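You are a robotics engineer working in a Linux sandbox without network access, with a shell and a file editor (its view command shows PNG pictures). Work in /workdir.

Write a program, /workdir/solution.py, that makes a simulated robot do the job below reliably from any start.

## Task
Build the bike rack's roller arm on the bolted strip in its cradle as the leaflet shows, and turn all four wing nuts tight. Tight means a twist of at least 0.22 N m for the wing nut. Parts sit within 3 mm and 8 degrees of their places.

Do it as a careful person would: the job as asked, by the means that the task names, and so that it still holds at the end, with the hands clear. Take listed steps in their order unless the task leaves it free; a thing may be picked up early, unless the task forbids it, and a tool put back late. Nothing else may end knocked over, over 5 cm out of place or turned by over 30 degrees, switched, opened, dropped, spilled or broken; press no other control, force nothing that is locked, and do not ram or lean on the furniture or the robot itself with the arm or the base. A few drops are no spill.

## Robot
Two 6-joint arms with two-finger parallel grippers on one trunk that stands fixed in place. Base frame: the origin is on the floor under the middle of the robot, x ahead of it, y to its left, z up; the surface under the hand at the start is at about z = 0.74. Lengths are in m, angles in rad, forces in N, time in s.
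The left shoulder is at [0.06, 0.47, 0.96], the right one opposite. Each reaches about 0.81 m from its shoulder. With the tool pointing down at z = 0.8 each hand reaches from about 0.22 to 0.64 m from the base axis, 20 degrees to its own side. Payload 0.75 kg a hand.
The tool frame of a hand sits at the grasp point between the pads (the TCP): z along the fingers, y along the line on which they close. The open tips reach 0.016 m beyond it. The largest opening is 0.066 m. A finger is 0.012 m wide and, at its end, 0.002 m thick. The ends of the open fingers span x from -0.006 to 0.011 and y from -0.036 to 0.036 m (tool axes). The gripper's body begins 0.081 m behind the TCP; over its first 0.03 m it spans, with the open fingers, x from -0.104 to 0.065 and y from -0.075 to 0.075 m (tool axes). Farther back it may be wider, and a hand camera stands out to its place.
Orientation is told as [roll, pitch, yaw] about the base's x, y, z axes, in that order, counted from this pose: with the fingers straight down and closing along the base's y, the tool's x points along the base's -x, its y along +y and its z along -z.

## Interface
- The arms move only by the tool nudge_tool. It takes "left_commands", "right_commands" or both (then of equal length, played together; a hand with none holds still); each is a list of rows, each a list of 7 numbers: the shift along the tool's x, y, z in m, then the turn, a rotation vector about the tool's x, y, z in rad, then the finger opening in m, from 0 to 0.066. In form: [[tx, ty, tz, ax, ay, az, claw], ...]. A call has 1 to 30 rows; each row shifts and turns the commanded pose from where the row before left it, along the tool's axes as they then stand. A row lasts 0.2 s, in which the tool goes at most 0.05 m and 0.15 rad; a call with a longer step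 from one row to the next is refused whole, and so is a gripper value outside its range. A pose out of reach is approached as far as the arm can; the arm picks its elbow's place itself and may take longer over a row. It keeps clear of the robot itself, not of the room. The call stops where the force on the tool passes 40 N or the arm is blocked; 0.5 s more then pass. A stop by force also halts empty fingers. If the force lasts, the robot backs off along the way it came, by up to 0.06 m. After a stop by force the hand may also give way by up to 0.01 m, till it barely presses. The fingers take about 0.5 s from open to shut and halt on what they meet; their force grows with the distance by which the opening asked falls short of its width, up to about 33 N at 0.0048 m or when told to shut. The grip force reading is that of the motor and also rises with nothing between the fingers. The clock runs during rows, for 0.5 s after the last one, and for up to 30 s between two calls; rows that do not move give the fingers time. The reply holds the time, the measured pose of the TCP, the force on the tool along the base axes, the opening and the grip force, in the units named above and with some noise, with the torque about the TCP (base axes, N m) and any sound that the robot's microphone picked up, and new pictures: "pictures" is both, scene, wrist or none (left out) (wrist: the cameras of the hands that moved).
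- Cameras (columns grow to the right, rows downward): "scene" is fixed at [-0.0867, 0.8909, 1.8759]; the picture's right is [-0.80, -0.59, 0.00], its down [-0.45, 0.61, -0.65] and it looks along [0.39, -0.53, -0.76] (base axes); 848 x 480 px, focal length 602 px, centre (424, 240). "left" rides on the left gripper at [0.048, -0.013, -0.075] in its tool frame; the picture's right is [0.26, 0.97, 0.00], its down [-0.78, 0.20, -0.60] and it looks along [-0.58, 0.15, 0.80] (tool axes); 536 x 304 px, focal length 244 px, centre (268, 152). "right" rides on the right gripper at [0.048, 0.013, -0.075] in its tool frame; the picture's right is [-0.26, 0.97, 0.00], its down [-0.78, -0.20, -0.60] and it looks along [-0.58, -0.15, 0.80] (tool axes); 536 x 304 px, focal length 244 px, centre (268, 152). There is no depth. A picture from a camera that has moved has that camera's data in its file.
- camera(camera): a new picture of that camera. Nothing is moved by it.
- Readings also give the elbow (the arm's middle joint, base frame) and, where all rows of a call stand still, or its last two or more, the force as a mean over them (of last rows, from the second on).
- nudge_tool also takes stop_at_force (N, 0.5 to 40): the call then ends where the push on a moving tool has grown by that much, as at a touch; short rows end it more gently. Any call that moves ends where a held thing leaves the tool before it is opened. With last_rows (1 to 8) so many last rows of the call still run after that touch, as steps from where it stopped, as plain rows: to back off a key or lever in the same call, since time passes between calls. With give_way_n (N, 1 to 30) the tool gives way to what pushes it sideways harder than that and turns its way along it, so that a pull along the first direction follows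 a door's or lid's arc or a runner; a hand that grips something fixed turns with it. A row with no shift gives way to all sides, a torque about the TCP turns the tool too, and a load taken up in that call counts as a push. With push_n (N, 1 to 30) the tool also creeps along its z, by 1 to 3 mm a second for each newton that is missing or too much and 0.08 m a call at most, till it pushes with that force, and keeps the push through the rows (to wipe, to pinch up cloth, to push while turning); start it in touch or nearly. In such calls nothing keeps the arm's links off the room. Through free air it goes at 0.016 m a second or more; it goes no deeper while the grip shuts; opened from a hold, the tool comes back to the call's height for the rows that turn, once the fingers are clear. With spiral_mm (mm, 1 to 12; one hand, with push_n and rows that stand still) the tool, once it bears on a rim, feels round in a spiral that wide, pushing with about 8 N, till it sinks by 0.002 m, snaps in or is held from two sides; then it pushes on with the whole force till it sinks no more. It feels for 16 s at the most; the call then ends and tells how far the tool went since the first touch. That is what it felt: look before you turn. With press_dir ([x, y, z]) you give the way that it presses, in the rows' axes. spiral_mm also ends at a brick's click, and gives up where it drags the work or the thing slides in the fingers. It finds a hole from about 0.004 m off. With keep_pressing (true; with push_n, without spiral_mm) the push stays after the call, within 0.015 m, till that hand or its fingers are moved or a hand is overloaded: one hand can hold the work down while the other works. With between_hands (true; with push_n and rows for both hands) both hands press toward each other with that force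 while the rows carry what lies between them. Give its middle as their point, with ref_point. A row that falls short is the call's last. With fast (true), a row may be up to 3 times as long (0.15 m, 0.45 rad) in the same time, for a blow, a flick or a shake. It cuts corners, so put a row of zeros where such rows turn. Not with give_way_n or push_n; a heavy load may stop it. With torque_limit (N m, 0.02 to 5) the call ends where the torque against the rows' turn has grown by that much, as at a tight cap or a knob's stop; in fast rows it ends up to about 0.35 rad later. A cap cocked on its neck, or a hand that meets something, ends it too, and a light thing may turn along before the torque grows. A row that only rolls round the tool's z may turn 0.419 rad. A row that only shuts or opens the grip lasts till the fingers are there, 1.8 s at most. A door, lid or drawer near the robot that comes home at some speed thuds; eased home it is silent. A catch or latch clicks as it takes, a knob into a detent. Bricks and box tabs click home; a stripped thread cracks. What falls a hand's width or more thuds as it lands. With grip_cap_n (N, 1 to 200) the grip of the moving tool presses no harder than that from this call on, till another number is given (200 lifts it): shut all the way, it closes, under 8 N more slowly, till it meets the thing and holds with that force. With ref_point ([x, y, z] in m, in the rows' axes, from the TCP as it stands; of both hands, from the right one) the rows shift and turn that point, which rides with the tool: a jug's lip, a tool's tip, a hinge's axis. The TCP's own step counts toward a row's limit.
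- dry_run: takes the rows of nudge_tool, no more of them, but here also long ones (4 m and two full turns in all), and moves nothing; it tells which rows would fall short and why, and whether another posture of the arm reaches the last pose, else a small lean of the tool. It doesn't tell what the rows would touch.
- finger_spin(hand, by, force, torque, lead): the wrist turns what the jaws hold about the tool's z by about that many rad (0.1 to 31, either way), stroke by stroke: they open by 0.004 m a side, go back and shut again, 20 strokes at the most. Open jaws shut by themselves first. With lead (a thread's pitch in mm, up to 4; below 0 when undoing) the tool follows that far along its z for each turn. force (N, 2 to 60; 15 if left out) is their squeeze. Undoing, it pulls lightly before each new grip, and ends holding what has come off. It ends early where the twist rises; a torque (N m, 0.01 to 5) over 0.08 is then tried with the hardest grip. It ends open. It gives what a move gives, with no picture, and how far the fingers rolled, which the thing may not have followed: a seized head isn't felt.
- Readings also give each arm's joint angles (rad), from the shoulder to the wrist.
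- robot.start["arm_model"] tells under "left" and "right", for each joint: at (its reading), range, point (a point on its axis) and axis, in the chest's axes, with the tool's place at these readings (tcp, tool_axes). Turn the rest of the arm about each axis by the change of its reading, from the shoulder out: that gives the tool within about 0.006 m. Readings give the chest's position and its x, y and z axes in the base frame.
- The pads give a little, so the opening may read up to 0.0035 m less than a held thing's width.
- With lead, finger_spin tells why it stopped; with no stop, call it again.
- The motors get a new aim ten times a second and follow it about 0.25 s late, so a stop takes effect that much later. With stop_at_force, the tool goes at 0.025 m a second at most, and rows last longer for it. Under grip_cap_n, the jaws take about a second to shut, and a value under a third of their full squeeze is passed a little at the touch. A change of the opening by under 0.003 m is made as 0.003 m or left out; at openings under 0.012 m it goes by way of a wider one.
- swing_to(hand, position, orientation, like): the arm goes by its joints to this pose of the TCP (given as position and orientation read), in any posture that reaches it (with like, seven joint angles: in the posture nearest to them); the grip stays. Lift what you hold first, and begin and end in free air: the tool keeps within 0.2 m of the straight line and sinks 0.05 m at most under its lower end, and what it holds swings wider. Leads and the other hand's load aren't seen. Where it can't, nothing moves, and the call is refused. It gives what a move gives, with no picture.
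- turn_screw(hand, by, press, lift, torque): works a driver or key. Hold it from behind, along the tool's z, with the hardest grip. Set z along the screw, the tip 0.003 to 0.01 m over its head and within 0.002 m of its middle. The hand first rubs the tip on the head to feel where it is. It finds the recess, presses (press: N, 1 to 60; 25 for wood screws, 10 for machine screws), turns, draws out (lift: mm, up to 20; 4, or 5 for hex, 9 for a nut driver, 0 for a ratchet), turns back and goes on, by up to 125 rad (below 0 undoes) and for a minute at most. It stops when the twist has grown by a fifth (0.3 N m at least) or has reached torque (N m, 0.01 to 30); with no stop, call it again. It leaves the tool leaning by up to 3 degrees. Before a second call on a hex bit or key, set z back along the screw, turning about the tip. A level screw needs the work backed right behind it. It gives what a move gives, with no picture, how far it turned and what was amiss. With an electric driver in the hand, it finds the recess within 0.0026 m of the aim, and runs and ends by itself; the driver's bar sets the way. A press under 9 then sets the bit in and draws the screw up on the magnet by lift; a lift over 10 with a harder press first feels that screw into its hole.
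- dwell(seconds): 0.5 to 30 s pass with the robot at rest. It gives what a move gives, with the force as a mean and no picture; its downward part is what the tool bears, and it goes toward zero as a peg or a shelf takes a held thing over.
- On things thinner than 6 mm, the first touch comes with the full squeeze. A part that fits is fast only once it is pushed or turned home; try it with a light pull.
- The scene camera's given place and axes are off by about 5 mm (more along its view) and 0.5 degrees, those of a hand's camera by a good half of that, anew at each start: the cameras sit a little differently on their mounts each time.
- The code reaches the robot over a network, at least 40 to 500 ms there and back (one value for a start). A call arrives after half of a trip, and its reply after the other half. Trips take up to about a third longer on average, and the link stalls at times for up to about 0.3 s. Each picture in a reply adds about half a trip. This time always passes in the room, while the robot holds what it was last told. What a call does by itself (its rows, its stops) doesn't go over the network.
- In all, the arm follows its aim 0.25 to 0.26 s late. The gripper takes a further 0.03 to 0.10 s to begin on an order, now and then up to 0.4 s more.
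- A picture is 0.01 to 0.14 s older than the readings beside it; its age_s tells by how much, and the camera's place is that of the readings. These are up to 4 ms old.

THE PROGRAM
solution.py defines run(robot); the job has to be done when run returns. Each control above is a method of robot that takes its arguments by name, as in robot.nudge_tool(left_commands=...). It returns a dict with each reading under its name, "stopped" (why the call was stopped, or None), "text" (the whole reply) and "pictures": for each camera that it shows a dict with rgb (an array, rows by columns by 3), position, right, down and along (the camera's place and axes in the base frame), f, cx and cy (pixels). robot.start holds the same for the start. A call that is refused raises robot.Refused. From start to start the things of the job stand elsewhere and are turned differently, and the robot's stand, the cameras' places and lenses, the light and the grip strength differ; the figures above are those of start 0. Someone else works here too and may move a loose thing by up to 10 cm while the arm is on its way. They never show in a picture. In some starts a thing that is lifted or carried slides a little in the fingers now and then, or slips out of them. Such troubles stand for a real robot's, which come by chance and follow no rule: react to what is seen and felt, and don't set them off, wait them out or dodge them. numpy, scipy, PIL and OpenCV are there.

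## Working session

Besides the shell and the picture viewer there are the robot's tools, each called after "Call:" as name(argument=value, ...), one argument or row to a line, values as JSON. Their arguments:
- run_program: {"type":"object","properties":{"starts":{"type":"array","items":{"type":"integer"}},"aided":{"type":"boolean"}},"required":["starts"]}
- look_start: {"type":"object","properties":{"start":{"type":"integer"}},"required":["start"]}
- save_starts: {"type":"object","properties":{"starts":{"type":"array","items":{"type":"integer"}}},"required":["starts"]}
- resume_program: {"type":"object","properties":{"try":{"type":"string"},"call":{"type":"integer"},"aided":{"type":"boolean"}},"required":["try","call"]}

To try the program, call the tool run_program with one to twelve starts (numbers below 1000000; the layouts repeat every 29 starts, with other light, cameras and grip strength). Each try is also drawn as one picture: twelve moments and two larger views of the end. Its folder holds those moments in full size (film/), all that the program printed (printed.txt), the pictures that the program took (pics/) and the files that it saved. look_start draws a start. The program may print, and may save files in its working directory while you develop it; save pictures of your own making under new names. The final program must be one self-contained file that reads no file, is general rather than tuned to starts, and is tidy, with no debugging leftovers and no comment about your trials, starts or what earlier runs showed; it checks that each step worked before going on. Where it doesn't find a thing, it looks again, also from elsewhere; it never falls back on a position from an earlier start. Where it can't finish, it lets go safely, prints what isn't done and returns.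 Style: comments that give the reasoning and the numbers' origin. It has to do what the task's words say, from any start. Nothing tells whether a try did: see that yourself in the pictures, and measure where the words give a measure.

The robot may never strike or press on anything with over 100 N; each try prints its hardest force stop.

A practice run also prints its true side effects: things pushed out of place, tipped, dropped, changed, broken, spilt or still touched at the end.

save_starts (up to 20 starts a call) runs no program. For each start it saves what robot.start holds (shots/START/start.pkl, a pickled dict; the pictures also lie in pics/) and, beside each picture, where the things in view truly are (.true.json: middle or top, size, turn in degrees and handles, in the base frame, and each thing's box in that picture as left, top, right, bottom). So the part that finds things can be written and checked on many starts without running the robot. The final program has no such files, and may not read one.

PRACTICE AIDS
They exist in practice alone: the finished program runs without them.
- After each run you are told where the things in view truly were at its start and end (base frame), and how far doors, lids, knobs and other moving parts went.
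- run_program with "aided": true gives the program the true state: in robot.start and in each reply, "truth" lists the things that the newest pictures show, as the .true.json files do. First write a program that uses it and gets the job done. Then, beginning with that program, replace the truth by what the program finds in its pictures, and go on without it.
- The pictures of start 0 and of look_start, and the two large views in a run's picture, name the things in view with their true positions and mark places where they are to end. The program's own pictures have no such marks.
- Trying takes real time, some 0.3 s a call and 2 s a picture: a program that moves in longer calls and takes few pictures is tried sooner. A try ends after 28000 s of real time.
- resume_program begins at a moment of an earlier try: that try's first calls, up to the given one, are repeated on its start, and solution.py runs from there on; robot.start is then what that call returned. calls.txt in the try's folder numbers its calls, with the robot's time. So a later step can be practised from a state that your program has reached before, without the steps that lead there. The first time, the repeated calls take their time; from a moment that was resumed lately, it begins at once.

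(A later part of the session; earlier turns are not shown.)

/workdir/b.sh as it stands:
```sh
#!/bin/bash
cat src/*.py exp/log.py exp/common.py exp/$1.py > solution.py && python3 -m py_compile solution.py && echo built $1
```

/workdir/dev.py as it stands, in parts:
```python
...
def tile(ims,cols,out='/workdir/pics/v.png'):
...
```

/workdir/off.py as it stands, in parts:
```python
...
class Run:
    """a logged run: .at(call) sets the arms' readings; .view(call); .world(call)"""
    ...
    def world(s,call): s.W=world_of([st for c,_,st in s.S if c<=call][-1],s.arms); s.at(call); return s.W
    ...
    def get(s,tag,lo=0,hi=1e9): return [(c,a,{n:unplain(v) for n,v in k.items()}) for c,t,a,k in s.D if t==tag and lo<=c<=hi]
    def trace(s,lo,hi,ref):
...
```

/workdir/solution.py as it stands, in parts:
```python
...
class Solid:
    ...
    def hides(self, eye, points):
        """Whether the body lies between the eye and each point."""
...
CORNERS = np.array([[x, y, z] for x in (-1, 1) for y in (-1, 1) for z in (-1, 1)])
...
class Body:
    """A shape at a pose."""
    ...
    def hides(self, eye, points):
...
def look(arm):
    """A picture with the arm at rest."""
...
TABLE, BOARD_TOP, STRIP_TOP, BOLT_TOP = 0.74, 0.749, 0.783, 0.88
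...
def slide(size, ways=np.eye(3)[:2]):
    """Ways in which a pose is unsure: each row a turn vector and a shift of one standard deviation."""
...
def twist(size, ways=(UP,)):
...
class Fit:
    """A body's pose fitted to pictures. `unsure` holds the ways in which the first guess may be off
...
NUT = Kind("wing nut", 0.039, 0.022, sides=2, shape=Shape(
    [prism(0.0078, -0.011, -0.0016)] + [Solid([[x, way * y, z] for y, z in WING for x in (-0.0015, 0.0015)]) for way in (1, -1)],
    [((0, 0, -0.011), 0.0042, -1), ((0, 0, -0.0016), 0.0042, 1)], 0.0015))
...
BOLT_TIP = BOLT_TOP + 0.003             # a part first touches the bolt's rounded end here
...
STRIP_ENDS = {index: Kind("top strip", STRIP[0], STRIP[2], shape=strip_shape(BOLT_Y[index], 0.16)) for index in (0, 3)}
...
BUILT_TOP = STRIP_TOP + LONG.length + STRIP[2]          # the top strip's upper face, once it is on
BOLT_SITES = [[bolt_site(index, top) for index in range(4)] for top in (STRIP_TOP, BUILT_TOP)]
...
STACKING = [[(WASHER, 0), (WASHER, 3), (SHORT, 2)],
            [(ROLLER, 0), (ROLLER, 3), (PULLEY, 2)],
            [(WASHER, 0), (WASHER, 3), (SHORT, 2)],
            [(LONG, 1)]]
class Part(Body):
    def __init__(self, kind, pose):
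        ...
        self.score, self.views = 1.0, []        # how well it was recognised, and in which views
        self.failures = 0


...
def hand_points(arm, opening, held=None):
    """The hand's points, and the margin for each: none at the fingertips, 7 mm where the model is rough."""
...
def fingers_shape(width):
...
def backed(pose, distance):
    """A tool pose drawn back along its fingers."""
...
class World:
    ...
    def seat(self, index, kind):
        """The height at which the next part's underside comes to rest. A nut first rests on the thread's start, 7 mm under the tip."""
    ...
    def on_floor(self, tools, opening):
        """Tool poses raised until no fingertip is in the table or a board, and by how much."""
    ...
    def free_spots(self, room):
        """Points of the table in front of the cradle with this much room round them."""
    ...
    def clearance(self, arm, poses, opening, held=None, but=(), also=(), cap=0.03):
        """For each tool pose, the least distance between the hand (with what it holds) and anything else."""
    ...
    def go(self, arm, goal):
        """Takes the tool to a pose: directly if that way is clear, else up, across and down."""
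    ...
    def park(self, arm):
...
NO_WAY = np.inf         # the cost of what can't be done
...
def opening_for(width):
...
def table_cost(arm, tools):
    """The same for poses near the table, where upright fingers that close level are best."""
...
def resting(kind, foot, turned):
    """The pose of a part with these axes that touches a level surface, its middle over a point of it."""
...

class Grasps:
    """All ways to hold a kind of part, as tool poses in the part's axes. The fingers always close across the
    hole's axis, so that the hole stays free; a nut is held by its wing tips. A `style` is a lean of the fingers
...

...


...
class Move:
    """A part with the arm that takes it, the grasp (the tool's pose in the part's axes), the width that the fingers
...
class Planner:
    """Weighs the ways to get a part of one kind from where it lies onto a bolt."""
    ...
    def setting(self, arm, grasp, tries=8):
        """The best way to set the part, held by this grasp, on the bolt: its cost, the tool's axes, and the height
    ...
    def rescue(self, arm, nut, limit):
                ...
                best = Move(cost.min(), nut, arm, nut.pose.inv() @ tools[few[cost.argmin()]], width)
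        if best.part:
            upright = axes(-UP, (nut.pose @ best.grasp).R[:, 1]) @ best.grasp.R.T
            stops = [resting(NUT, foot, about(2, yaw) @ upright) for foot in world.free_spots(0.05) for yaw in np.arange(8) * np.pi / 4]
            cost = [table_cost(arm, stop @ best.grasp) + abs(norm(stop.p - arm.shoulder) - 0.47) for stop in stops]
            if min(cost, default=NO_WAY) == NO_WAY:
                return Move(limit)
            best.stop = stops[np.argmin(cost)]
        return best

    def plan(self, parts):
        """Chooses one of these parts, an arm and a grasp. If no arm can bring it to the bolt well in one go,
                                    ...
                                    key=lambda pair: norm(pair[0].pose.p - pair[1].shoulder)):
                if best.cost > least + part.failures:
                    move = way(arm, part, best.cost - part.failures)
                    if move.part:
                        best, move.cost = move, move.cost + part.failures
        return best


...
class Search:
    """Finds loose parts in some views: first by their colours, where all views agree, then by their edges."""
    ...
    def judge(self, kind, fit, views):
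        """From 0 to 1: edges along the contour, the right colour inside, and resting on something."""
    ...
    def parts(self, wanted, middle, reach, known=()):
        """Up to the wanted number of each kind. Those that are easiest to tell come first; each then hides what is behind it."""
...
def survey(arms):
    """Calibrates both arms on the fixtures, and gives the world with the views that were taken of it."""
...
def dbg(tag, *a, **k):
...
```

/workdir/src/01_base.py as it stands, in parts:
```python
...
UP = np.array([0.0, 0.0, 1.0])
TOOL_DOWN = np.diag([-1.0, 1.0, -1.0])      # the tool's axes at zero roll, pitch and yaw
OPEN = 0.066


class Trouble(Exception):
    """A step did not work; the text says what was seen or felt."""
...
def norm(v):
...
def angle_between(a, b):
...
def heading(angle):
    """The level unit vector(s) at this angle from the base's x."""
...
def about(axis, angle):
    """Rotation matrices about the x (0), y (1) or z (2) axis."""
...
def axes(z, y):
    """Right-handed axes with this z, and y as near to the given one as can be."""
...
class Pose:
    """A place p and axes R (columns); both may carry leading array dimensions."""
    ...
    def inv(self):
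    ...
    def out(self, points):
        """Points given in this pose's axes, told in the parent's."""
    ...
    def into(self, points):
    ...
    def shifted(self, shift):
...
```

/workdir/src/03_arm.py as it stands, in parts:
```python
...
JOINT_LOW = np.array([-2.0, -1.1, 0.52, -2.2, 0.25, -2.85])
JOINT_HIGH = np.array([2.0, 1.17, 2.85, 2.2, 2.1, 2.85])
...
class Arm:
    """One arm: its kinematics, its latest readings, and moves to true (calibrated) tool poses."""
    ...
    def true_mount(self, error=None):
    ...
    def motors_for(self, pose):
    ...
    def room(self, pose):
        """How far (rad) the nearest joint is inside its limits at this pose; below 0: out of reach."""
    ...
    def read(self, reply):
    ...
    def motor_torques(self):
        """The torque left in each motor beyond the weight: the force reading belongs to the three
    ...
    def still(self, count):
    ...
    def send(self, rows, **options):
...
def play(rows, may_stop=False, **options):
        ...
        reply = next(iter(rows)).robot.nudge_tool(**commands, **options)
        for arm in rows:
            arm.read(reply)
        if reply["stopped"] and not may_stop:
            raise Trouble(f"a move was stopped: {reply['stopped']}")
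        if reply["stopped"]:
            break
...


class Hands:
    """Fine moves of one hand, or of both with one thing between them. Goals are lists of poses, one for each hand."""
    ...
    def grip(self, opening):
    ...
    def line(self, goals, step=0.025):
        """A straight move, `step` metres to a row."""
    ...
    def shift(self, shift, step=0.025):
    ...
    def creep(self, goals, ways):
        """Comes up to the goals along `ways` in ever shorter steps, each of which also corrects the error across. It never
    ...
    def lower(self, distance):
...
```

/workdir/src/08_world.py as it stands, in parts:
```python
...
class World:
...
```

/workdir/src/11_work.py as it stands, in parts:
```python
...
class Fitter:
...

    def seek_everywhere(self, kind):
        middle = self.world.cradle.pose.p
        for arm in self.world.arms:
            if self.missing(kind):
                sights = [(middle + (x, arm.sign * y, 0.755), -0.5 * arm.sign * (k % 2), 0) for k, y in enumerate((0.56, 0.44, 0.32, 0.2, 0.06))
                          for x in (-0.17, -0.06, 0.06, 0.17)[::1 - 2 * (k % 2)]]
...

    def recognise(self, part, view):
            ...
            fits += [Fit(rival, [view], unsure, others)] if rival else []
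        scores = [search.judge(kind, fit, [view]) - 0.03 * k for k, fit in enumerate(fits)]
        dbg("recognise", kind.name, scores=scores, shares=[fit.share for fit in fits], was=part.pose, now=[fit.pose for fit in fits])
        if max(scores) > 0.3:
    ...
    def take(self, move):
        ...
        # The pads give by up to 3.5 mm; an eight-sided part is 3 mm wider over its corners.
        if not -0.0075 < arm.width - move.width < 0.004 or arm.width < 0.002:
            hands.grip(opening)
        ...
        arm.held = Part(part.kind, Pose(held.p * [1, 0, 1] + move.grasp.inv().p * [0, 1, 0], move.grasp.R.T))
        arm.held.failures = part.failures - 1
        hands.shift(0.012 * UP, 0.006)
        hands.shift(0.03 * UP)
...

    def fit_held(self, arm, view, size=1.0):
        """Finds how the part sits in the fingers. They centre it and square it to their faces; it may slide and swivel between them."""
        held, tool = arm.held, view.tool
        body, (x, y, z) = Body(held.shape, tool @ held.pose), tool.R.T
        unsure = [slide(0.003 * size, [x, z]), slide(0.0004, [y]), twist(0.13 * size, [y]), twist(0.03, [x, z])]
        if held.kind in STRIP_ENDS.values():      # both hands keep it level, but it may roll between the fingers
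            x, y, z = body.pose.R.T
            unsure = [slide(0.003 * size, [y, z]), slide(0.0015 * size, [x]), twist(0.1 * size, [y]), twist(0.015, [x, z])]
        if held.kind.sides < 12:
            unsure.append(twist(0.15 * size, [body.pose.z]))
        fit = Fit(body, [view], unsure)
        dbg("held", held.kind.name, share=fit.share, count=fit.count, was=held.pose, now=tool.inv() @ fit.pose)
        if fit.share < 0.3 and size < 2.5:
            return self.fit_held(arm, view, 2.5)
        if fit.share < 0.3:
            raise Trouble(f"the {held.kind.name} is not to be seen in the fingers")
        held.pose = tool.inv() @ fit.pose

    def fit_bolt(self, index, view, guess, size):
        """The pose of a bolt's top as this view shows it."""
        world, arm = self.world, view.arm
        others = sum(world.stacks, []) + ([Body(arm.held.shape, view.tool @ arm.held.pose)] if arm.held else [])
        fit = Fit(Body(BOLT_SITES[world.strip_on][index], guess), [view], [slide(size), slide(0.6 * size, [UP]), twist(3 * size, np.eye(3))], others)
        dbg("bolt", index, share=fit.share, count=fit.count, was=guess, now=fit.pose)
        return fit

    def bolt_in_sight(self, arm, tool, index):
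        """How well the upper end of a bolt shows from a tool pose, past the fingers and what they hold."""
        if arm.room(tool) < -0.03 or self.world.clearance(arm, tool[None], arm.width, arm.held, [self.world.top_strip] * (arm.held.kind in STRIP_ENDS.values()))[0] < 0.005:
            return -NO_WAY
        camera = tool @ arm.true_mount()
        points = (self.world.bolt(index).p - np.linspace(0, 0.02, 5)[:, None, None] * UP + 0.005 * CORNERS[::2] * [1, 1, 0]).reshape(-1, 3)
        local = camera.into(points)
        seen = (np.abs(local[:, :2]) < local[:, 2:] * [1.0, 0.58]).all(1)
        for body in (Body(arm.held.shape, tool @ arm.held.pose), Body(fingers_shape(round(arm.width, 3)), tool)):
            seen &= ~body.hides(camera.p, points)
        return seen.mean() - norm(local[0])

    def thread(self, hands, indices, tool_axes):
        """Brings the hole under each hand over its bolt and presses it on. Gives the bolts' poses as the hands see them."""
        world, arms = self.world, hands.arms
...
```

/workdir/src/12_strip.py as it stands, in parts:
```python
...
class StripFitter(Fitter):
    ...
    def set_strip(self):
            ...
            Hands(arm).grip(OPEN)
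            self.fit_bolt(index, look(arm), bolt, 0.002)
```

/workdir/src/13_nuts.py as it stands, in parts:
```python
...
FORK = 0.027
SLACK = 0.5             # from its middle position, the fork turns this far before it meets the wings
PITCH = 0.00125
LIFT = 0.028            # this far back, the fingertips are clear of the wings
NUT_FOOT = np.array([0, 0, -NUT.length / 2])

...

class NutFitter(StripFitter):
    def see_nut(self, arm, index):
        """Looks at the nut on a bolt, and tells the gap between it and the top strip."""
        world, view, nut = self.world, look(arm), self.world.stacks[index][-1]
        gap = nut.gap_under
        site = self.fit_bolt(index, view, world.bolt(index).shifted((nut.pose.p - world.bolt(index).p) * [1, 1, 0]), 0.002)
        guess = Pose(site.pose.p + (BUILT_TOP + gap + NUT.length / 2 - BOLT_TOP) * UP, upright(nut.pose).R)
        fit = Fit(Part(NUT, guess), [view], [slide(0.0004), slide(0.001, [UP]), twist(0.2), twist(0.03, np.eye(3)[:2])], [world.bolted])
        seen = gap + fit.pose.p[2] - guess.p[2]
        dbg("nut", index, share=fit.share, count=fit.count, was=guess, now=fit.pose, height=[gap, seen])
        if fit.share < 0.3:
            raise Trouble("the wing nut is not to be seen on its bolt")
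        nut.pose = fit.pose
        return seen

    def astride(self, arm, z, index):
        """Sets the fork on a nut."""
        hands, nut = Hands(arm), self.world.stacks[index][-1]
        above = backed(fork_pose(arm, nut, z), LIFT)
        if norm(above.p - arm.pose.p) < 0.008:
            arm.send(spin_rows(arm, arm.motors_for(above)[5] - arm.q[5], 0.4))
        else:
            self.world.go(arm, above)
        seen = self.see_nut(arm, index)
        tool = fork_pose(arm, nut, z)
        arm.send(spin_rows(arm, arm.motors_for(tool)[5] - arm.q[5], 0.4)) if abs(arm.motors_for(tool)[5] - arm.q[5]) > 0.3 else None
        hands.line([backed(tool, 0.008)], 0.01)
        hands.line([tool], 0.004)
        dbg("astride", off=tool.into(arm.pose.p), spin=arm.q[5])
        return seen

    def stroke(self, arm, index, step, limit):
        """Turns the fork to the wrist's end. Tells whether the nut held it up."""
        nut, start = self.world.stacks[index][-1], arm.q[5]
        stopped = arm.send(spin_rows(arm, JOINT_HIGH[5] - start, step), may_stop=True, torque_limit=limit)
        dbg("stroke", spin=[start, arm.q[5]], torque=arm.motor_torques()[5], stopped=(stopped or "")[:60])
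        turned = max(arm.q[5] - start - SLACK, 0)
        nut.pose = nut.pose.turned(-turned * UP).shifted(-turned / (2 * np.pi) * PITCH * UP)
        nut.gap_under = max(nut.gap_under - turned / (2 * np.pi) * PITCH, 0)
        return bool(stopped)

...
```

```bash
cd /workdir; python3 d.py 023 nut,true,stroke,astride | cut -c1-150; python3 d.py 023 step | cut -c1-130
```

```text
4 nut 0 share=0.39 count=114 now=[1.3 0.2 -0.1][1 -1 -4] height=[7.0] [6.9]
6 astride off=[0.5 -0.7 -0.1] spin=-1.94
6 true height=[9.0] yaw=89.00 tilt=20
7 stroke spin=-1.94 2.84 torque=-0.06 stopped=
11 nut 0 share=0.60 count=115 now=[-0.1 -0.3 -0.6][-0 -1 23] height=[6.1] [5.5]
14 astride off=[0.6 -0.1 -0.3] spin=-1.22
14 true height=[7.0] yaw=-136.00 tilt=0
15 stroke spin=-1.22 2.85 torque=-0.04 stopped=
19 nut 0 share=0.58 count=115 now=[0.1 -0.2 -0.1][-1 -0 24] height=[5.4] [5.4]
22 astride off=[1.2 -0.1 0.1] spin=-1.21
22 true height=[6.0] yaw=43.00 tilt=0
23 stroke spin=-1.21 2.84 torque=-0.04 stopped=
27 nut 0 share=0.56 count=115 now=[0.1 -0.1 -0.1][-1 -0 24] height=[4.7] [4.6]
30 astride off=[-0.1 -1.0 -0.7] spin=-1.21
30 true height=[5.0] yaw=-136.00 tilt=0
31 stroke spin=-1.21 2.84 torque=-0.10 stopped=
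35 nut 0 share=0.56 count=108 now=[0.1 -0.2 -0.2][-1 -0 24] height=[4.0] [3.9]
38 astride off=[0.5 -0.2 0.4] spin=-1.23
38 true height=[5.0] yaw=44.00 tilt=0
39 stroke spin=-1.23 2.84 torque=-0.07 stopped=
43 nut 0 share=0.56 count=106 now=[-0.0 -0.1 -0.4][-1 -1 24] height=[3.3] [2.9]
46 astride off=[-0.1 0.1 0.4] spin=-1.21
46 true height=[4.0] yaw=-136.00 tilt=0
47 stroke spin=-1.21 2.85 torque=-0.06 stopped=
51 nut 0 share=0.55 count=106 now=[0.2 -0.2 -0.0][-1 -1 23] height=[2.6] [2.6]
54 astride off=[0.0 -0.1 1.6] spin=-1.20
54 true height=[4.0] yaw=43.00 tilt=0
55 stroke spin=-1.20 2.84 torque=-0.09 stopped=
59 nut 0 share=0.55 count=104 now=[0.5 -1.0 -0.6][-1 -0 22] height=[1.9] [1.3]
62 astride off=[-0.4 0.9 1.3] spin=-1.19
62 true height=[3.0] yaw=-137.00 tilt=0
65 stroke spin=-1.19 2.85 torque=-0.06 stopped=
71 nut 0 share=0.58 count=104 now=[0.2 -0.1 0.1][-1 -1 23] height=[1.2] [1.3]
74 astride off=[0.9 -0.8 1.0] spin=-1.19
74 true height=[2.0] yaw=43.00 tilt=0
77 stroke spin=-1.19 2.85 torque=-0.07 stopped=
81 nut 0 share=0.57 count=103 now=[0.2 -0.3 -0.1][-1 -0 23] height=[0.5] [0.4]
84 astride off=[-0.1 0.5 1.1] spin=-1.19
84 true height=[2.0] yaw=-137.00 tilt=0
87 stroke spin=-1.19 2.85 torque=-0.04 stopped=
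91 nut 0 share=0.60 count=103 now=[0.3 -0.1 0.3][-1 -1 23] height=[0.0] [0.3]
94 astride off=[0.0 -0.0 0.5] spin=-1.19
94 true height=[1.0] yaw=43.00 tilt=0
97 stroke spin=-1.19 2.85 torque=-0.00 stopped=
103 nut 0 share=0.58 count=102 now=[0.1 -0.1 0.1][-0 -0 20] height=[0.0] [0.1]
106 astride off=[0.0 -0.1 -0.2] spin=-1.14
106 true height=[0.0] yaw=-139.00 tilt=0
109 stroke spin=-1.14 2.84 torque=-0.07 stopped=
115 nut 0 share=0.60 count=104 now=[0.2 -0.2 -0.0][-1 -1 22] height=[0.0] [-0.0]
118 astride off=[0.2 0.2 0.1] spin=-1.18
118 true height=[0.0] yaw=44.00 tilt=0
121 stroke spin=-1.18 2.85 torque=-0.03 stopped=
127 nut 0 share=0.57 count=108 now=[0.5 -0.3 0.7][-1 -1 22] height=[0.0] [0.7]
130 astride off=[-0.7 -1.0 -0.3] spin=-1.19
130 true height=[-1.0] yaw=-137.00 tilt=0
132 stroke spin=-1.19 0.97 torque=-0.08 stopped=stopped in row 16 (left hand): the torque grew by the amount
133 step spin=97.00 torque=-0.06
134 step spin=97.57 torque=-0.23 F=[-1.10 0.00 0.70] width=[27.4] text=
135 step spin=98.64 torque=-0.45 F=[0.80 -0.60 0.90] width=[27.4] text=
136 step spin=99.81 torque=-0.60 F=[-3.70 -0.30 -0.30] width=[27.9] text=
137 step spin=100.80 torque=-0.77 F=[-5.50 1.70 -0.50] width=[28.1] text=
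138 step spin=105.78 torque=-0.62 F=[5.70 -3.60 5.40] width=[29.8] text=
139 step spin=105.98 torque=-0.90 F=[0.90 -2.60 4.20] width=[29.8] text=
140 step spin=106.68 torque=-1.04 F=[3.30 -3.10 4.00] width=[30.0] text=
141 step spin=107.58 torque=-1.28 F=[3.20 -4.00 5.00] width=[30.1] text=
142 step spin=110.12 torque=-1.37 F=[1.40 -2.70 1.60] width=[31.1] text=
143 step spin=110.57 torque=-1.58 F=[-0.50 -2.40 1.90] width=[31.2] text=
144 step spin=111.58 torque=-1.72 F=[1.10 -2.00 0.90] width=[31.6] text=
```

```bash
cd /workdir; cat > t39.py <<'EOF'
from off import *
R=Run('023'); last=None
for c,(n,kw,r) in enumerate(R.L):
    s=[l for l in r.get('text','').split('\n') if not l.startswith(('left_','right_','time_s','chest')) and l.strip()]
    if c>128 or any('ound' in l or 'thud' in l for l in s): print(c,[l[:160] for l in s if 'truth' not in l and 'picture' not in l])
    T=[(tuple(t['centre']),t['tilt']) for t in r.get('truth',[]) if t['name']=='wing nut' and t['centre'][1]<.2] 
    if r.get('pictures') and T!=last: print(c,T); last=T
print(R.L[132][2].keys())
R.world(130); R.trace(130,145,R.W.bolt(0).p)
EOF
python3 t39.py | cut -c1-260; cat runs/023_start1/printed.txt | head -5; ls runs/023_start1
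```

```text
0 [((0.46, 0.027, 0.885), 61)]
11 [((0.459, 0.027, 0.885), 61)]
35 [((0.458, 0.027, 0.885), 61)]
56 ["left joints allow a turn about the tool's z of: [0.698, -5.411]", 'heard: thud', 'stops so far: 1, the hardest at 40 N']
59 [((0.333, 0.053, 0.748), 90)]
129 ["left joints allow a turn about the tool's z of: [4.189, -1.745]", 'stops so far: 1, the hardest at 40 N']
130 ["left joints allow a turn about the tool's z of: [4.189, -1.745]", 'stops so far: 1, the hardest at 40 N']
131 ["left joints allow a turn about the tool's z of: [2.618, -3.316]", 'stops so far: 1, the hardest at 40 N']
132 ["left joints allow a turn about the tool's z of: [2.094, -4.014]", 'stops so far: 1, the hardest at 40 N', 'stopped in row 16 (left hand): the torque grew by the amount asked; the commanded pose is now the measured one']
133 ["left joints allow a turn about the tool's z of: [2.094, -4.014]", 'stops so far: 1, the hardest at 40 N']
134 ["left joints allow a turn about the tool's z of: [1.92, -4.014]", 'stops so far: 1, the hardest at 40 N']
135 ["left joints allow a turn about the tool's z of: [1.92, -4.014]", 'stops so far: 1, the hardest at 40 N']
136 ["left joints allow a turn about the tool's z of: [1.92, -4.014]", 'stops so far: 1, the hardest at 40 N']
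137 ["left joints allow a turn about the tool's z of: [1.92, -4.014]", 'stops so far: 1, the hardest at 40 N']
138 ["left joints allow a turn about the tool's z of: [1.92, -4.189]", 'stops so far: 1, the hardest at 40 N']
139 ["left joints allow a turn about the tool's z of: [1.745, -4.189]", 'stops so far: 1, the hardest at 40 N']
140 ["left joints allow a turn about the tool's z of: [1.745, -4.189]", 'stops so far: 1, the hardest at 40 N']
141 ["left joints allow a turn about the tool's z of: [1.745, -4.189]", 'stops so far: 1, the hardest at 40 N']
142 ["left joints allow a turn about the tool's z of: [1.745, -4.189]", 'stops so far: 1, the hardest at 40 N']
143 ["left joints allow a turn about the tool's z of: [1.745, -4.189]", 'stops so far: 1, the hardest at 40 N']
144 ["left joints allow a turn about the tool's z of: [1.745, -4.363]", 'stops so far: 1, the hardest at 40 N']
145 ["left joints allow a turn about the tool's z of: [1.92, -4.189]", 'stops so far: 2, the hardest at 40 N', 'stopped in row 3 (left hand): the arm was blocked (hand on something outside); the commanded pose is now the measured one']
dict_keys(['stopped', 'text', 'time_s', 'left_position', 'left_orientation', 'left_force', 'left_wrist_torque', 'left_width', 'left_grasp_force', 'left_joint angles', 'left_elbow', 'right_position', 'right_orientation', 'right_force', 'right_wrist_torque', 'ri
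130 l [ 1.6 -0.7 10.7] F [ 1.3 -1.   3.5] T [0.04 0.24 0.04] w 27.0 3 
131 l [-0.2 -1.4  7.6] F [-5.3  2.2  0.2] T [-0.17 -0.23  0.1 ] w 27.2 30 
132 l [-0.1 -1.1  7.2] F [-0.4  0.6  1.1] T [ 0.04 -0.02  0.08] w 27.3 30 stopped in row 16 (left hand): the torque grew by the amount asked; the commanded pose is now the measured one
133 l [-0.1 -1.1  7.2] F [-0.7 -0.1  0.5] T [ 0.   -0.08  0.06] w 27.4 2 
134 l [-0.  -1.1  7.2] F [-1.1  0.   0.7] T [ 0.03 -0.09  0.23] w 27.4 3 
135 l [-0.  -1.1  7.2] F [ 0.8 -0.6  0.9] T [ 0.07 -0.03  0.45] w 27.4 3 
136 l [-0.1 -1.   7.2] F [-3.7 -0.3 -0.3] T [-0.23 -0.22  0.6 ] w 27.9 3 
137 l [-0.2 -1.   7.2] F [-5.5  1.7 -0.5] T [-0.25 -0.29  0.77] w 28.1 3 
138 l [-0.4 -0.   7. ] F [ 5.7 -3.6  5.4] T [0.1  0.35 0.62] w 29.8 3 
139 l [-0.4 -0.   7. ] F [ 0.9 -2.6  4.2] T [-0.04  0.29  0.9 ] w 29.8 3 
140 l [-0.4 -0.   7. ] F [ 3.3 -3.1  4. ] T [-0.05  0.35  1.04] w 30.0 3 
141 l [-0.2  0.1  7. ] F [ 3.2 -4.   5. ] T [-0.02  0.36  1.28] w 30.1 3 
142 l [ 0.1 -0.   7. ] F [ 1.4 -2.7  1.6] T [-0.08  0.23  1.37] w 31.1 3 
143 l [ 0.2 -0.4  7.2] F [-0.5 -2.4  1.9] T [-0.31  0.24  1.58] w 31.2 3 
144 l [ 0.6 -0.4  7.2] F [ 1.1 -2.   0.9] T [-0.2   0.2   1.72] w 31.6 3 
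145 l [1.2 0.5 7.7] F [-1.3  0.1  0. ] T [0.01 0.04 0.3 ] w 30.8 3 stopped in row 3 (left hand): the arm was blocked (hand on something outside); the commanded pose is now the measured one
Traceback (most recent call last):
  File "solution.py", line 2180, in run
    try: main(robot)
         ~~~~^^^^^^^
  File "solution.py", line 2222, in main
calls.txt
dbg.pkl
film
film.png
log.pkl
pics
printed.txt
solution.py
```

```bash
cd /workdir
python3 - <<'EOF'
import re
def sub(p,a,b):
    s=open(p).read(); assert a in s,(p,a); open(p,'w').write(s.replace(a,b))
# --- arm: notice an empty hand
sub('src/03_arm.py','''        if reply["stopped"] and not may_stop:
''','''        for arm in rows:
            if arm.held and arm.opening == 0 and arm.width < EMPTY:
                raise Trouble(f"the {arm.held.kind.name} has slipped out of the {arm.side} hand")
        if reply["stopped"] and not may_stop:
''')
sub('src/01_base.py','OPEN = 0.066\n','OPEN = 0.066\nEMPTY = 0.0008                              # shut fingers read less than this with nothing between them\n')
sub('src/07_parts.py','''        self.failures = 0
''','''        self.failures = 0                       # a cost for what has gone wrong with it
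        self.stops = 0                          # how often it has been put down on its way
''')
# --- planner
sub('src/09_plan.py','''        if best.part:
            upright = axes(-UP, (nut.pose @ best.grasp).R[:, 1]) @ best.grasp.R.T
            stops = [resting(NUT, foot, about(2, yaw) @ upright) for foot in world.free_spots(0.05) for yaw in np.arange(8) * np.pi / 4]
            cost = [table_cost(arm, stop @ best.grasp) + abs(norm(stop.p - arm.shoulder) - 0.47) for stop in stops]
            if min(cost, default=NO_WAY) == NO_WAY:
                return Move(limit)
            best.stop = stops[np.argmin(cost)]
        return best
''','''        if best.part:
            best.stop = any_stop(world, arm, NUT, best.grasp)
        return best if best.stop else Move(limit)
''')
sub('src/09_plan.py','''class Grasps:
''','''def any_stop(world, arm, kind, grasp):
    """A pose on the free table for a part in this grasp, with the fingers about upright. None if there is none."""
    turned = TOOL_DOWN @ grasp.R.T
    if kind is not NUT:     # on its end or on its side, whichever is nearer
        z = turned[:, 2]
        turned = axes(z * ([0, 0, 1] if abs(z[2]) > 0.6 else [1, 1, 0]), turned[:, 1])
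    stops = [resting(kind, foot, about(2, yaw) @ turned) for foot in world.free_spots(0.05) for yaw in np.arange(8) * np.pi / 4]
    cost = np.array([table_cost(arm, stop @ grasp) + abs(norm(stop.p - arm.shoulder) - 0.47) for stop in stops])
    clear = (stops[k] for k in np.argsort(cost) if cost[k] < NO_WAY
             and world.clearance(arm, (stops[k] @ grasp).shifted(0.01 * UP)[None], opening_for(kind.width))[0] > 0.004)
    return next(clear, None)


class Grasps:
''')
sub('src/09_plan.py','''                if best.cost > least + part.failures:
                    move = way(arm, part, best.cost - part.failures)
                    if move.part:
                        best, move.cost = move, move.cost + part.failures
''','''                extra = part.failures + (1.5 * part.stops if least else 0)
                if best.cost > least + extra:
                    move = way(arm, part, best.cost - extra)
                    if move.part:
                        best, move.cost = move, move.cost + extra
''')
s=open('src/11_work.py').read()
a=s.index('    def fit_held('); 
s=s[:a]+'''    def fit_held(self, arm, view, size=1.0):
        """Finds how the part sits in the fingers, and tells whether it shows there. They centre it and square it
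        to their faces; it may slide and swivel between them."""
        held, tool = arm.held, view.tool
        body, (x, y, z) = Body(held.shape, tool @ held.pose), tool.R.T
        unsure = [slide(0.003 * size, [x, z]), slide(0.0004, [y]), twist(0.13 * size, [y]), twist(0.03, [x, z])]
        if held.kind in STRIP_ENDS.values():      # both hands keep it level, but it may roll between the fingers
            x, y, z = body.pose.R.T
            unsure = [slide(0.003 * size, [y, z]), slide(0.0015 * size, [x]), twist(0.1 * size, [y]), twist(0.015, [x, z])]
        if held.kind.sides < 12:
            unsure.append(twist(0.15 * size, [body.pose.z]))
        fit = Fit(body, [view], unsure)
        dbg("held", held.kind.name, share=fit.share, count=fit.count, was=held.pose, now=tool.inv() @ fit.pose)
        if fit.share > 0.35:
            held.pose = tool.inv() @ fit.pose
        return fit.share > 0.35 or (size < 2.5 and self.fit_held(arm, view, 2.5))

    def see_held(self, arm, size=1.0):
        view = look(arm)
        if not self.fit_held(arm, view, size):
            raise Trouble(f"the {arm.held.kind.name} does not sit in the fingers as it should")
        return view

    def fit_bolt(self, index, view, guess, size):
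        """The pose of a bolt's top as this view shows it."""
        world, arm = self.world, view.arm
        others = sum(world.stacks, []) + ([Body(arm.held.shape, view.tool @ arm.held.pose)] if arm.held else [])
        for size in (size, 0.006):
            unsure = [slide(size), slide(0.6 * min(size, 0.003), [UP]), twist(3 * size, np.eye(3))]
            fit = Fit(Body(BOLT_SITES[world.strip_on][index], guess), [view], unsure, others)
            dbg("bolt", index, share=fit.share, count=fit.count, was=guess, now=fit.pose)
            if fit.share > 0.35:
                return fit.pose
        raise Trouble("a bolt is not to be seen where it was")

    def bolt_in_sight(self, arm, tool, index):
        """How well the upper end of a bolt shows from a tool pose, past the fingers and what they hold."""
        world = self.world
        carried = [world.top_strip] * (arm.held.kind in STRIP_ENDS.values())
        if arm.room(tool) < -0.03 or world.clearance(arm, tool[None], arm.width, arm.held, carried)[0] < 0.005:
            return -NO_WAY
        camera = tool @ arm.true_mount()
        points = (world.bolt(index).p - np.linspace(0, 0.02, 5)[:, None, None] * UP + 0.005 * CORNERS[::2] * [1, 1, 0]).reshape(-1, 3)
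        local = camera.into(points)
        seen = (np.abs(local[:, :2]) < local[:, 2:] * [1.0, 0.58]).all(1)
        for body in (Body(arm.held.shape, tool @ arm.held.pose), Body(fingers_shape(round(arm.width, 3)), tool)):
            seen &= ~body.hides(camera.p, points)
        return seen.mean() - norm(local[0])

    def thread(self, hands, indices, tool_axes):
        """Brings the hole under each hand over its bolt and presses it on. Gives the bolts' poses as the hands see them,
        and how far the part has gone on."""
        world, arms = self.world, hands.arms
        bolts = [world.bolt(index) for index in indices]
        # As it begins to sink, the arm drifts ahead by a millimetre or so. The aim allows for that, and more after a miss.
        leads = np.tile([-0.0006, 0, 0], (len(arms), 1))

        def over(height, shifts=0 * leads):
            """The tools' poses with the part upright, its underside this high over the bolt's tip."""
            return [upright(Pose(bolt.p + shift + (BOLT_TIP - BOLT_TOP + height + arm.held.kind.length / 2) * UP, turned @ arm.held.pose.R))
                    @ arm.held.pose.inv() for arm, bolt, turned, shift in zip(arms, bolts, tool_axes, shifts)]

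        def sight(held_size, bolt_size):
            for k, arm in enumerate(arms):
                bolts[k] = self.fit_bolt(indices[k], self.see_held(arm, held_size), bolts[k], bolt_size)

        def measure():
            """How far the part's underside is below the tips (0 if it is beside one or askew), and each hole's offset."""
            for arm in arms:
                self.see_held(arm)
            holes = [arm.pose @ arm.held.pose for arm in arms]
            offs = np.array([hole.p - bolt.p for hole, bolt in zip(holes, bolts)])
            square = norm(offs[:, :2]).max() < 0.005 and max(angle_between(hole.z, UP) for hole in holes) < 0.25
            depth = BOLT_TIP - BOLT_TOP + arms[0].held.kind.length / 2 - offs[:, 2].max()
            dbg("pressed", arms[0].held.kind.name, depth=depth, off=offs, tilt=[angle_between(hole.z, UP) for hole in holes])
            return depth * square, offs * [1, 1, 0]

        for attempt in range(6):
            # Right over the bolt, the part hides its end, so the first look is from one side.
            sides = [far * heading(angle) for far in (0.03, 0.042) for angle in np.arange(12) * np.pi / 6]
            side = max(sides, key=lambda side: min(self.bolt_in_sight(arm, tool.shifted(side), index)
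                                                   for arm, tool, index in zip(arms, over(0.016), indices)) - 2 * norm(side))
            aside = [tool.shifted(side) for tool in over(0.018)]
            if len(arms) == 1:
                world.go(arms[0], aside[0])
            else:
                hands.line(aside, 0.015)
            sight(1.0, 0.002)
            hands.line(over(0.018), 0.012)
            hands.creep(over(0.008), -UP)
            sight(0.4, 0.0007)
            hands.creep(over(0.003), -UP)
            dbg("before", off=[(arm.pose @ arm.held.pose).p - bolt.p for arm, bolt in zip(arms, bolts)])
            hands.press(0.015, over(0.003, leads))
            depth, offs = measure()
            # A part that misses stops within 2 mm of the tip's height; a nut that fits, 7 mm under it.
            # In between, the hole's rim is on the tip's flank, and a further push takes it on.
            if 0.002 < depth < 0.0055:
                hands.press(0.006, [pose.shifted(-0.5 * off) for pose, off in zip(hands.poses, offs)])
                depth, offs = measure()
            if depth > 0.005:
                return bolts, depth
            leads = np.clip(leads - 0.2 * offs, -0.002, 0.002)
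            hands.shift(0.028 * UP, 0.008)
        raise Trouble(f"the {arms[0].held.kind.name} does not go onto its bolt")

    def set_on(self, arm, index):
        """Threads the held part on a bolt, lowers it and lets go."""
        world, held, hands, kind = self.world, arm.held, Hands(arm), arm.held.kind
        ends = [held.pose] + [held.pose @ Pose(R=about(0, np.pi))] * (kind is not NUT)
        settings = [Planner(world, kind, index).setting(arm, end.inv()) for end in ends]
        end = np.argmin([setting[0] for setting in settings])
        cost, tool_axes, lowest = settings[end]
        if cost == NO_WAY:
            raise Trouble(f"the {kind.name} sits in the fingers so that it can't be set on its bolt")
        held.pose = ends[end]
        (bolt,), depth = self.thread(hands, [index], [tool_axes])
        if BOLT_TIP - depth > lowest + 0.003 and kind is not NUT:
            short = hands.lower(BOLT_TIP - depth - lowest - 0.001)
            dbg("lowered", off=short)
        turned = arm.pose.R @ held.pose.R
        hands.grip(opening_for(kind.width))
        arm.held = None
        self.rise(arm, bolt.p[2] + 0.018)
        hands.grip(OPEN)
        if not self.is_seated(kind, index, look(arm), bolt, [turned]) and not self.seek_on_bolt(kind, index):
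            raise Trouble(f"the {kind.name} is not to be seen on its bolt")

    def rise(self, arm, height):
        """Straight up, until the fingertips are at this height."""
        rise = height - arm.pose.out(hand_points(arm, arm.width)[0])[:, 2].min()
        Hands(arm).shift(max(rise, 0.005) * UP, 0.015)

    def is_seated(self, kind, index, view, bolt, turns):
        """Whether a view shows such a part, turned in one of these ways, as the next one on a bolt. If so, it is noted."""
        world = self.world
        place = bolt.p + (world.seat(index, kind) + kind.length / 2 - BOLT_TOP) * UP
        # A nut sits loosely on the thread's start until it is turned, and may lean.
        unsure = [slide(0.001), slide(0.002, [UP]), twist(0.15), twist(0.1 if kind is NUT else 0.02, np.eye(3)[:2])]
        fits = [Fit(Part(kind, upright(Pose(place, turned))), [view], unsure, world.stacks[index] + [world.bolted]) for turned in turns]
        fit = max(fits, key=lambda fit: fit.share)
        dbg("seat", kind.name, share=fit.share, count=fit.count, was=Pose(place, fit.pose.R), now=fit.pose)
        seated = fit.share > 0.4 and abs(fit.pose.p[2] - place[2]) < 0.004
        if seated:
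            world.stacks[index].append(Part(kind, Pose(place, fit.pose.R)))
        return seated

    def seek_on_bolt(self, kind, index):
        """Looks from other sides whether such a part is the next one on a bolt."""
        bolt = self.world.bolt(index)
        arm = min(self.world.arms, key=lambda arm: norm(arm.shoulder - bolt.p))
        point = np.r_[bolt.p[:2], self.world.seat(index, kind) + kind.length / 2]
        turns = about(2, np.arange(0, 2 * np.pi / kind.sides, 0.3))
        views = self.tour(arm, [(point, facing * arm.sign, 0.15) for facing in (0, -1.2)], 0.17)
        return any(self.is_seated(kind, index, view, self.fit_bolt(index, view, bolt, 0.002), turns) for view in views)

    def put_down(self, arm, stop):
        """Lays the held part on the table, and looks how it has come to lie."""
        world, held, hands = self.world, arm.held, Hands(arm)
        kind, opening = held.kind, opening_for(arm.width + 0.002)
        tool = stop @ held.pose.inv()
        world.go(arm, tool.shifted(0.03 * UP))
        # A pinched nut may have swivelled beyond telling. No harm: the soft arm feels the table.
        self.fit_held(arm, look(arm))
        # The tool keeps its planned axes and sinks until the part or a fingertip is on the table.
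        tool = world.on_floor(resting(kind, stop.p * [1, 1, 0] + TABLE * UP, tool.R @ held.pose.R) @ held.pose.inv(), opening)[0]
        hands.creep([tool.shifted(0.004 * UP)], -UP)
        hands.press(0.005)
        pose = arm.pose @ held.pose
        hands.grip(opening)
        arm.held = None
        if kind is NUT and pose.z[2] > 0.72:
            pose = upright(Pose(pose.out([0, 0, -0.011]) + 0.011 * UP, pose.R))
        part = Part(kind, resting(kind, pose.p * [1, 1, 0] + TABLE * UP, pose.R))
        part.failures, part.stops = held.failures, held.stops + 1
        world.loose.append(part)
        hands.line([backed(arm.pose, APPROACH).shifted(0.005 * UP)], 0.015)
        hands.grip(OPEN)
        self.check(part, look(arm))

    def recover(self, arm, kind, index):
        """After trouble, empties the hand and finds out where the part is now."""
        world, held, hands = self.world, arm.held, Hands(arm)
        if held and arm.width > EMPTY and arm.opening == 0:
            self.rise(arm, max(arm.pose.p[2], TABLE + 0.04))
            stop = any_stop(world, arm, kind, held.pose.inv())
            if stop is None:
                raise Trouble(f"there is no free place for the {kind.name}")
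            held.failures += 0.5
            self.put_down(arm, stop)
            return
        arm.held, last = None, arm.pose.p
        if arm.opening == 0:
            hands.grip(0.012)
        self.rise(arm, arm.pose.p[2] + 0.01)
        if self.missing(kind) and not (norm((last - world.bolt(index).p)[:2]) < 0.03 and self.seek_on_bolt(kind, index)):
            self.seek_near(kind, last)

    def bring(self, kind, index):
        """Gets a part of this kind onto a bolt."""
        world, count, arm = self.world, len(self.world.stacks[index]), None
        searches = 0
        for attempt in range(20):
            try:
                if arm:
                    self.recover(arm, kind, index)
                if len(world.stacks[index]) > count:
                    return
                arm, move = None, Planner(world, kind, index).plan([part for part in world.loose if part.kind is kind])
                if move.part is None:
                    searches += 1
                    if searches > 3:
                        break
                    world.loose = [part for part in world.loose if part.kind is not kind]
                    self.seek_everywhere(kind, searches)
                    continue
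                dbg("move", kind.name, index, move.arm.side, cost=move.cost, at=move.part.pose, stop=move.stop, tool=move.part.pose @ move.grasp)
                arm = move.arm
                if self.take(move):
                    if move.stop:
                        self.put_down(arm, move.stop)
                    else:
                        self.set_on(arm, index)
                        return
                arm = None
            except Trouble as trouble:
                print(f"Trying again: {trouble}.")
                dbg("trouble", str(trouble))
        raise Trouble(f"no {kind.name} could be brought onto bolt {index + 1}")
'''
s=s.replace('''    def seek_everywhere(self, kind):
        middle = self.world.cradle.pose.p
''','''    def seek_everywhere(self, kind, round_number=1):
        """Looks all over the table; each round does so with the hand turned otherwise."""
        middle = self.world.cradle.pose.p
''').replace("-0.5 * arm.sign * (k % 2), 0) for k","-0.6 * arm.sign * ((k + round_number) % 3), 0) for k")
s=s.replace('''        arm.held.failures = part.failures - 1
''','''        arm.held.failures, arm.held.stops = part.failures - 1, part.stops
''')
s=s.replace('''        scores = [search.judge(kind, fit, [view]) - 0.03 * k for k, fit in enumerate(fits)]
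''','''        # Steel mirrors the table at some angles; from this close, a good outline is proof enough.
        scores = [max(search.judge(kind, fit, [view]), fit.share - 0.2) - 0.03 * k for k, fit in enumerate(fits)]
''')
s=s.replace("or arm.width < 0.002:","or arm.width < EMPTY:")
open('src/11_work.py','w').write(s)
s=open('src/13_nuts.py').read()
s=s.replace("SLACK = 0.5             # from","SLACK = 0.9             # from")
s=s.replace("NUT_FOOT = np","""# The torque reading includes up to 0.1 N m of the wrist's friction, so this leaves about twice the 0.22 N m asked for.
TIGHT = 0.55
NUT_FOOT = np""")
s=s[:s.index('class NutFitter')]+'''class NutFitter(StripFitter):
    def see_nut(self, arm, index):
        """Looks how high the nut on a bolt sits and how it is turned."""
        world, view, nut = self.world, look(arm), self.world.stacks[index][-1]
        known = world.bolt(index)
        bolt = self.fit_bolt(index, view, known.shifted((nut.pose.p - known.p) * [1, 1, 0]), 0.002)
        place = bolt.p + (BUILT_TOP + nut.gap_under + NUT.length / 2 - BOLT_TOP) * UP
        unsure = [slide(0.0005), slide(0.001, [UP]), twist(0.2), twist(0.12 if nut.gap_under > 0.006 else 0.03, np.eye(3)[:2])]
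        for yaws in ([0], np.arange(-4, 5) * np.pi / 9):
            fits = [Fit(Part(NUT, Pose(place, about(2, yaw) @ upright(nut.pose).R)), [view], unsure, [world.bolted]) for yaw in yaws]
            fit = max(fits, key=lambda fit: fit.share)
            dbg("nut", index, share=fit.share, count=fit.count, was=Pose(place, nut.pose.R), now=fit.pose, height=nut.gap_under)
            if fit.share > 0.45:
                break
        if fit.share < 0.33:
            raise Trouble("the wing nut is not to be seen on its bolt")
        nut.pose, nut.gap_under = fit.pose, nut.gap_under + 0.6 * (fit.pose.p[2] - place[2])

    def astride(self, arm, z, index):
        """Sets the fork on a nut."""
        hands, nut = Hands(arm), self.world.stacks[index][-1]

        def wind_to(tool):
            angle = arm.motors_for(tool)[5] - arm.q[5]
            if abs(angle) > 0.3:
                arm.send(spin_rows(arm, angle, 0.4))

        above = backed(fork_pose(arm, nut, z), LIFT)
        if norm(above.p - arm.pose.p) < 0.008 and angle_between(z, arm.pose.z) < 0.1:
            wind_to(above)
        else:
            self.world.go(arm, above)
        self.see_nut(arm, index)
        tool = fork_pose(arm, nut, z)
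        wind_to(tool)
        hands.line([backed(tool, 0.008)], 0.01)
        hands.line([tool], 0.004)
        dbg("astride", off=tool.into(arm.pose.p), spin=arm.q[5])

    def stroke(self, arm, nut, step):
        """Turns the fork to the wrist's end, `step` rad to a row. Tells whether the nut held it up before."""
        start = arm.q[5]
        stopped = arm.send(spin_rows(arm, JOINT_HIGH[5] - start, step), may_stop=True, torque_limit=0.15)
        dbg("stroke", spin=[start, arm.q[5]], torque=arm.motor_torques()[5], stopped=(stopped or "")[:60])
        turned = max(arm.q[5] - start - SLACK, 0)
        nut.pose = nut.pose.turned(-turned * UP).shifted(-turned / (2 * np.pi) * PITCH * UP)
        nut.gap_under -= turned / (2 * np.pi) * PITCH
        return bool(stopped)

    def pull_tight(self, arm):
        """On a seated nut, each of these small steps adds about 0.12 N m. Tells whether the torque was reached."""
        for _ in range(min(16, int((JOINT_HIGH[5] + 0.16 - arm.q[5]) / 0.02))):
            arm.send(spin_rows(arm, 0.02, 0.4) + arm.still(2))
            dbg("pull", spin=100 * arm.q[5], torque=-arm.motor_torques()[5])
            if -arm.motor_torques()[5] > TIGHT:
                return True
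        return False

    def tighten(self, index):
        """Runs the nut on a bolt down, half a turn to a stroke, and pulls it tight."""
        nut, (arm, z) = self.world.stacks[index][-1], fork_axis(self.world, index)
        self.make_way(arm)
        Hands(arm).grip(FORK)
        for _ in range(30):
            self.astride(arm, z, index)
            # A stop takes effect 0.25 s late, so the last turns are slow: the torque then overshoots to about 0.6 N m.
            held_up = self.stroke(arm, nut, 0.4 if nut.gap_under > 0.0025 else 0.05)
            tight = held_up and nut.gap_under < 0.003 and self.pull_tight(arm)
            # A nut that binds high up is cocked on the thread, and is turned back a little.
            back = 2 * SLACK + 1 if held_up and nut.gap_under >= 0.003 else 0.6
            arm.send(spin_rows(arm, -min(back, arm.q[5] - JOINT_LOW[5]), 0.25))
            Hands(arm).line([backed(arm.pose, LIFT)], 0.012)
            if tight:
                self.see_nut(arm, index)
                if nut.gap_under < 0.003:
                    return
        raise Trouble("the wing nut does not run down")

    def fasten(self, index):
        """Sees to it that a bolt has its nut, and that this is tight."""
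        world, stack = self.world, self.world.stacks[index]
        for attempt in range(4):
            if stack[-1].kind is not NUT:
                self.bring(NUT, index)
            try:
                return self.tighten(index)
            except Trouble as trouble:
                print(f"Trying again: {trouble}.")
                dbg("trouble", str(trouble))
                arm = fork_axis(world, index)[0]
                self.rise(arm, BOLT_TIP + 0.03)
                # Only a nut that has not taken the thread yet can have fallen off.
                if stack[-1].gap_under > 0.005:
                    stack.pop()
                    if not self.seek_on_bolt(NUT, index):
                        self.seek_near(NUT, world.bolt(index).p)
        raise Trouble(f"the wing nut on bolt {index + 1} could not be tightened")
'''
open('src/13_nuts.py','w').write(s)
sub('src/07_parts.py','''        self.stops = 0 ''','''        self.gap_under = 0.0075                 # of a nut on a bolt: the way that it has left to run down
        self.stops = 0 ''')
sub('src/12_strip.py','''            self.fit_bolt(index, look(arm), bolt, 0.002)
''','''            # The strip is down if the bolt stands out of it as far as it should.
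            self.fit_bolt(index, look(arm), bolt, 0.002)
''')
open('src/14_run.py','w').write('''

# ---------------------------------------------------------------- the job

def run(robot):
    arms = [Arm(robot, side) for side in ("left", "right")]
    world, views = survey(arms)
    fitter = NutFitter(world)
    world.loose = [fitter.settle(part) for part in Search(world, views).parts(SUPPLY, world.cradle.pose.p, (0.3, 0.63))]
    for kind, index in sum(STACKING, []):
        dbg("state", world, kind.name, index)
        fitter.bring(kind, index)
    dbg("state", world, "strip")
    fitter.set_strip()
    # Tightening one nut may draw the strip down from under another, so the first three are tried once more.
    for index in (0, 3, 1, 2, 1, 3, 0):
        dbg("state", world, "nut", index)
        fitter.fasten(index)
    for arm in arms:
        world.park(arm)
    print("The roller arm is built and its four wing nuts are tight.")
''')
EOF
echo 'def main(robot): _run(robot)' > exp/full.py; ./b.sh full; grep -n "seek_everywhere\|check_seat" src/*.py; python3 -m pyflakes solution.py 2>/dev/null | head
```

```text
built full
src/11_work.py:67:    def seek_everywhere(self, kind, round_number=1):
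src/11_work.py:354:                    self.seek_everywhere(kind, searches)
```

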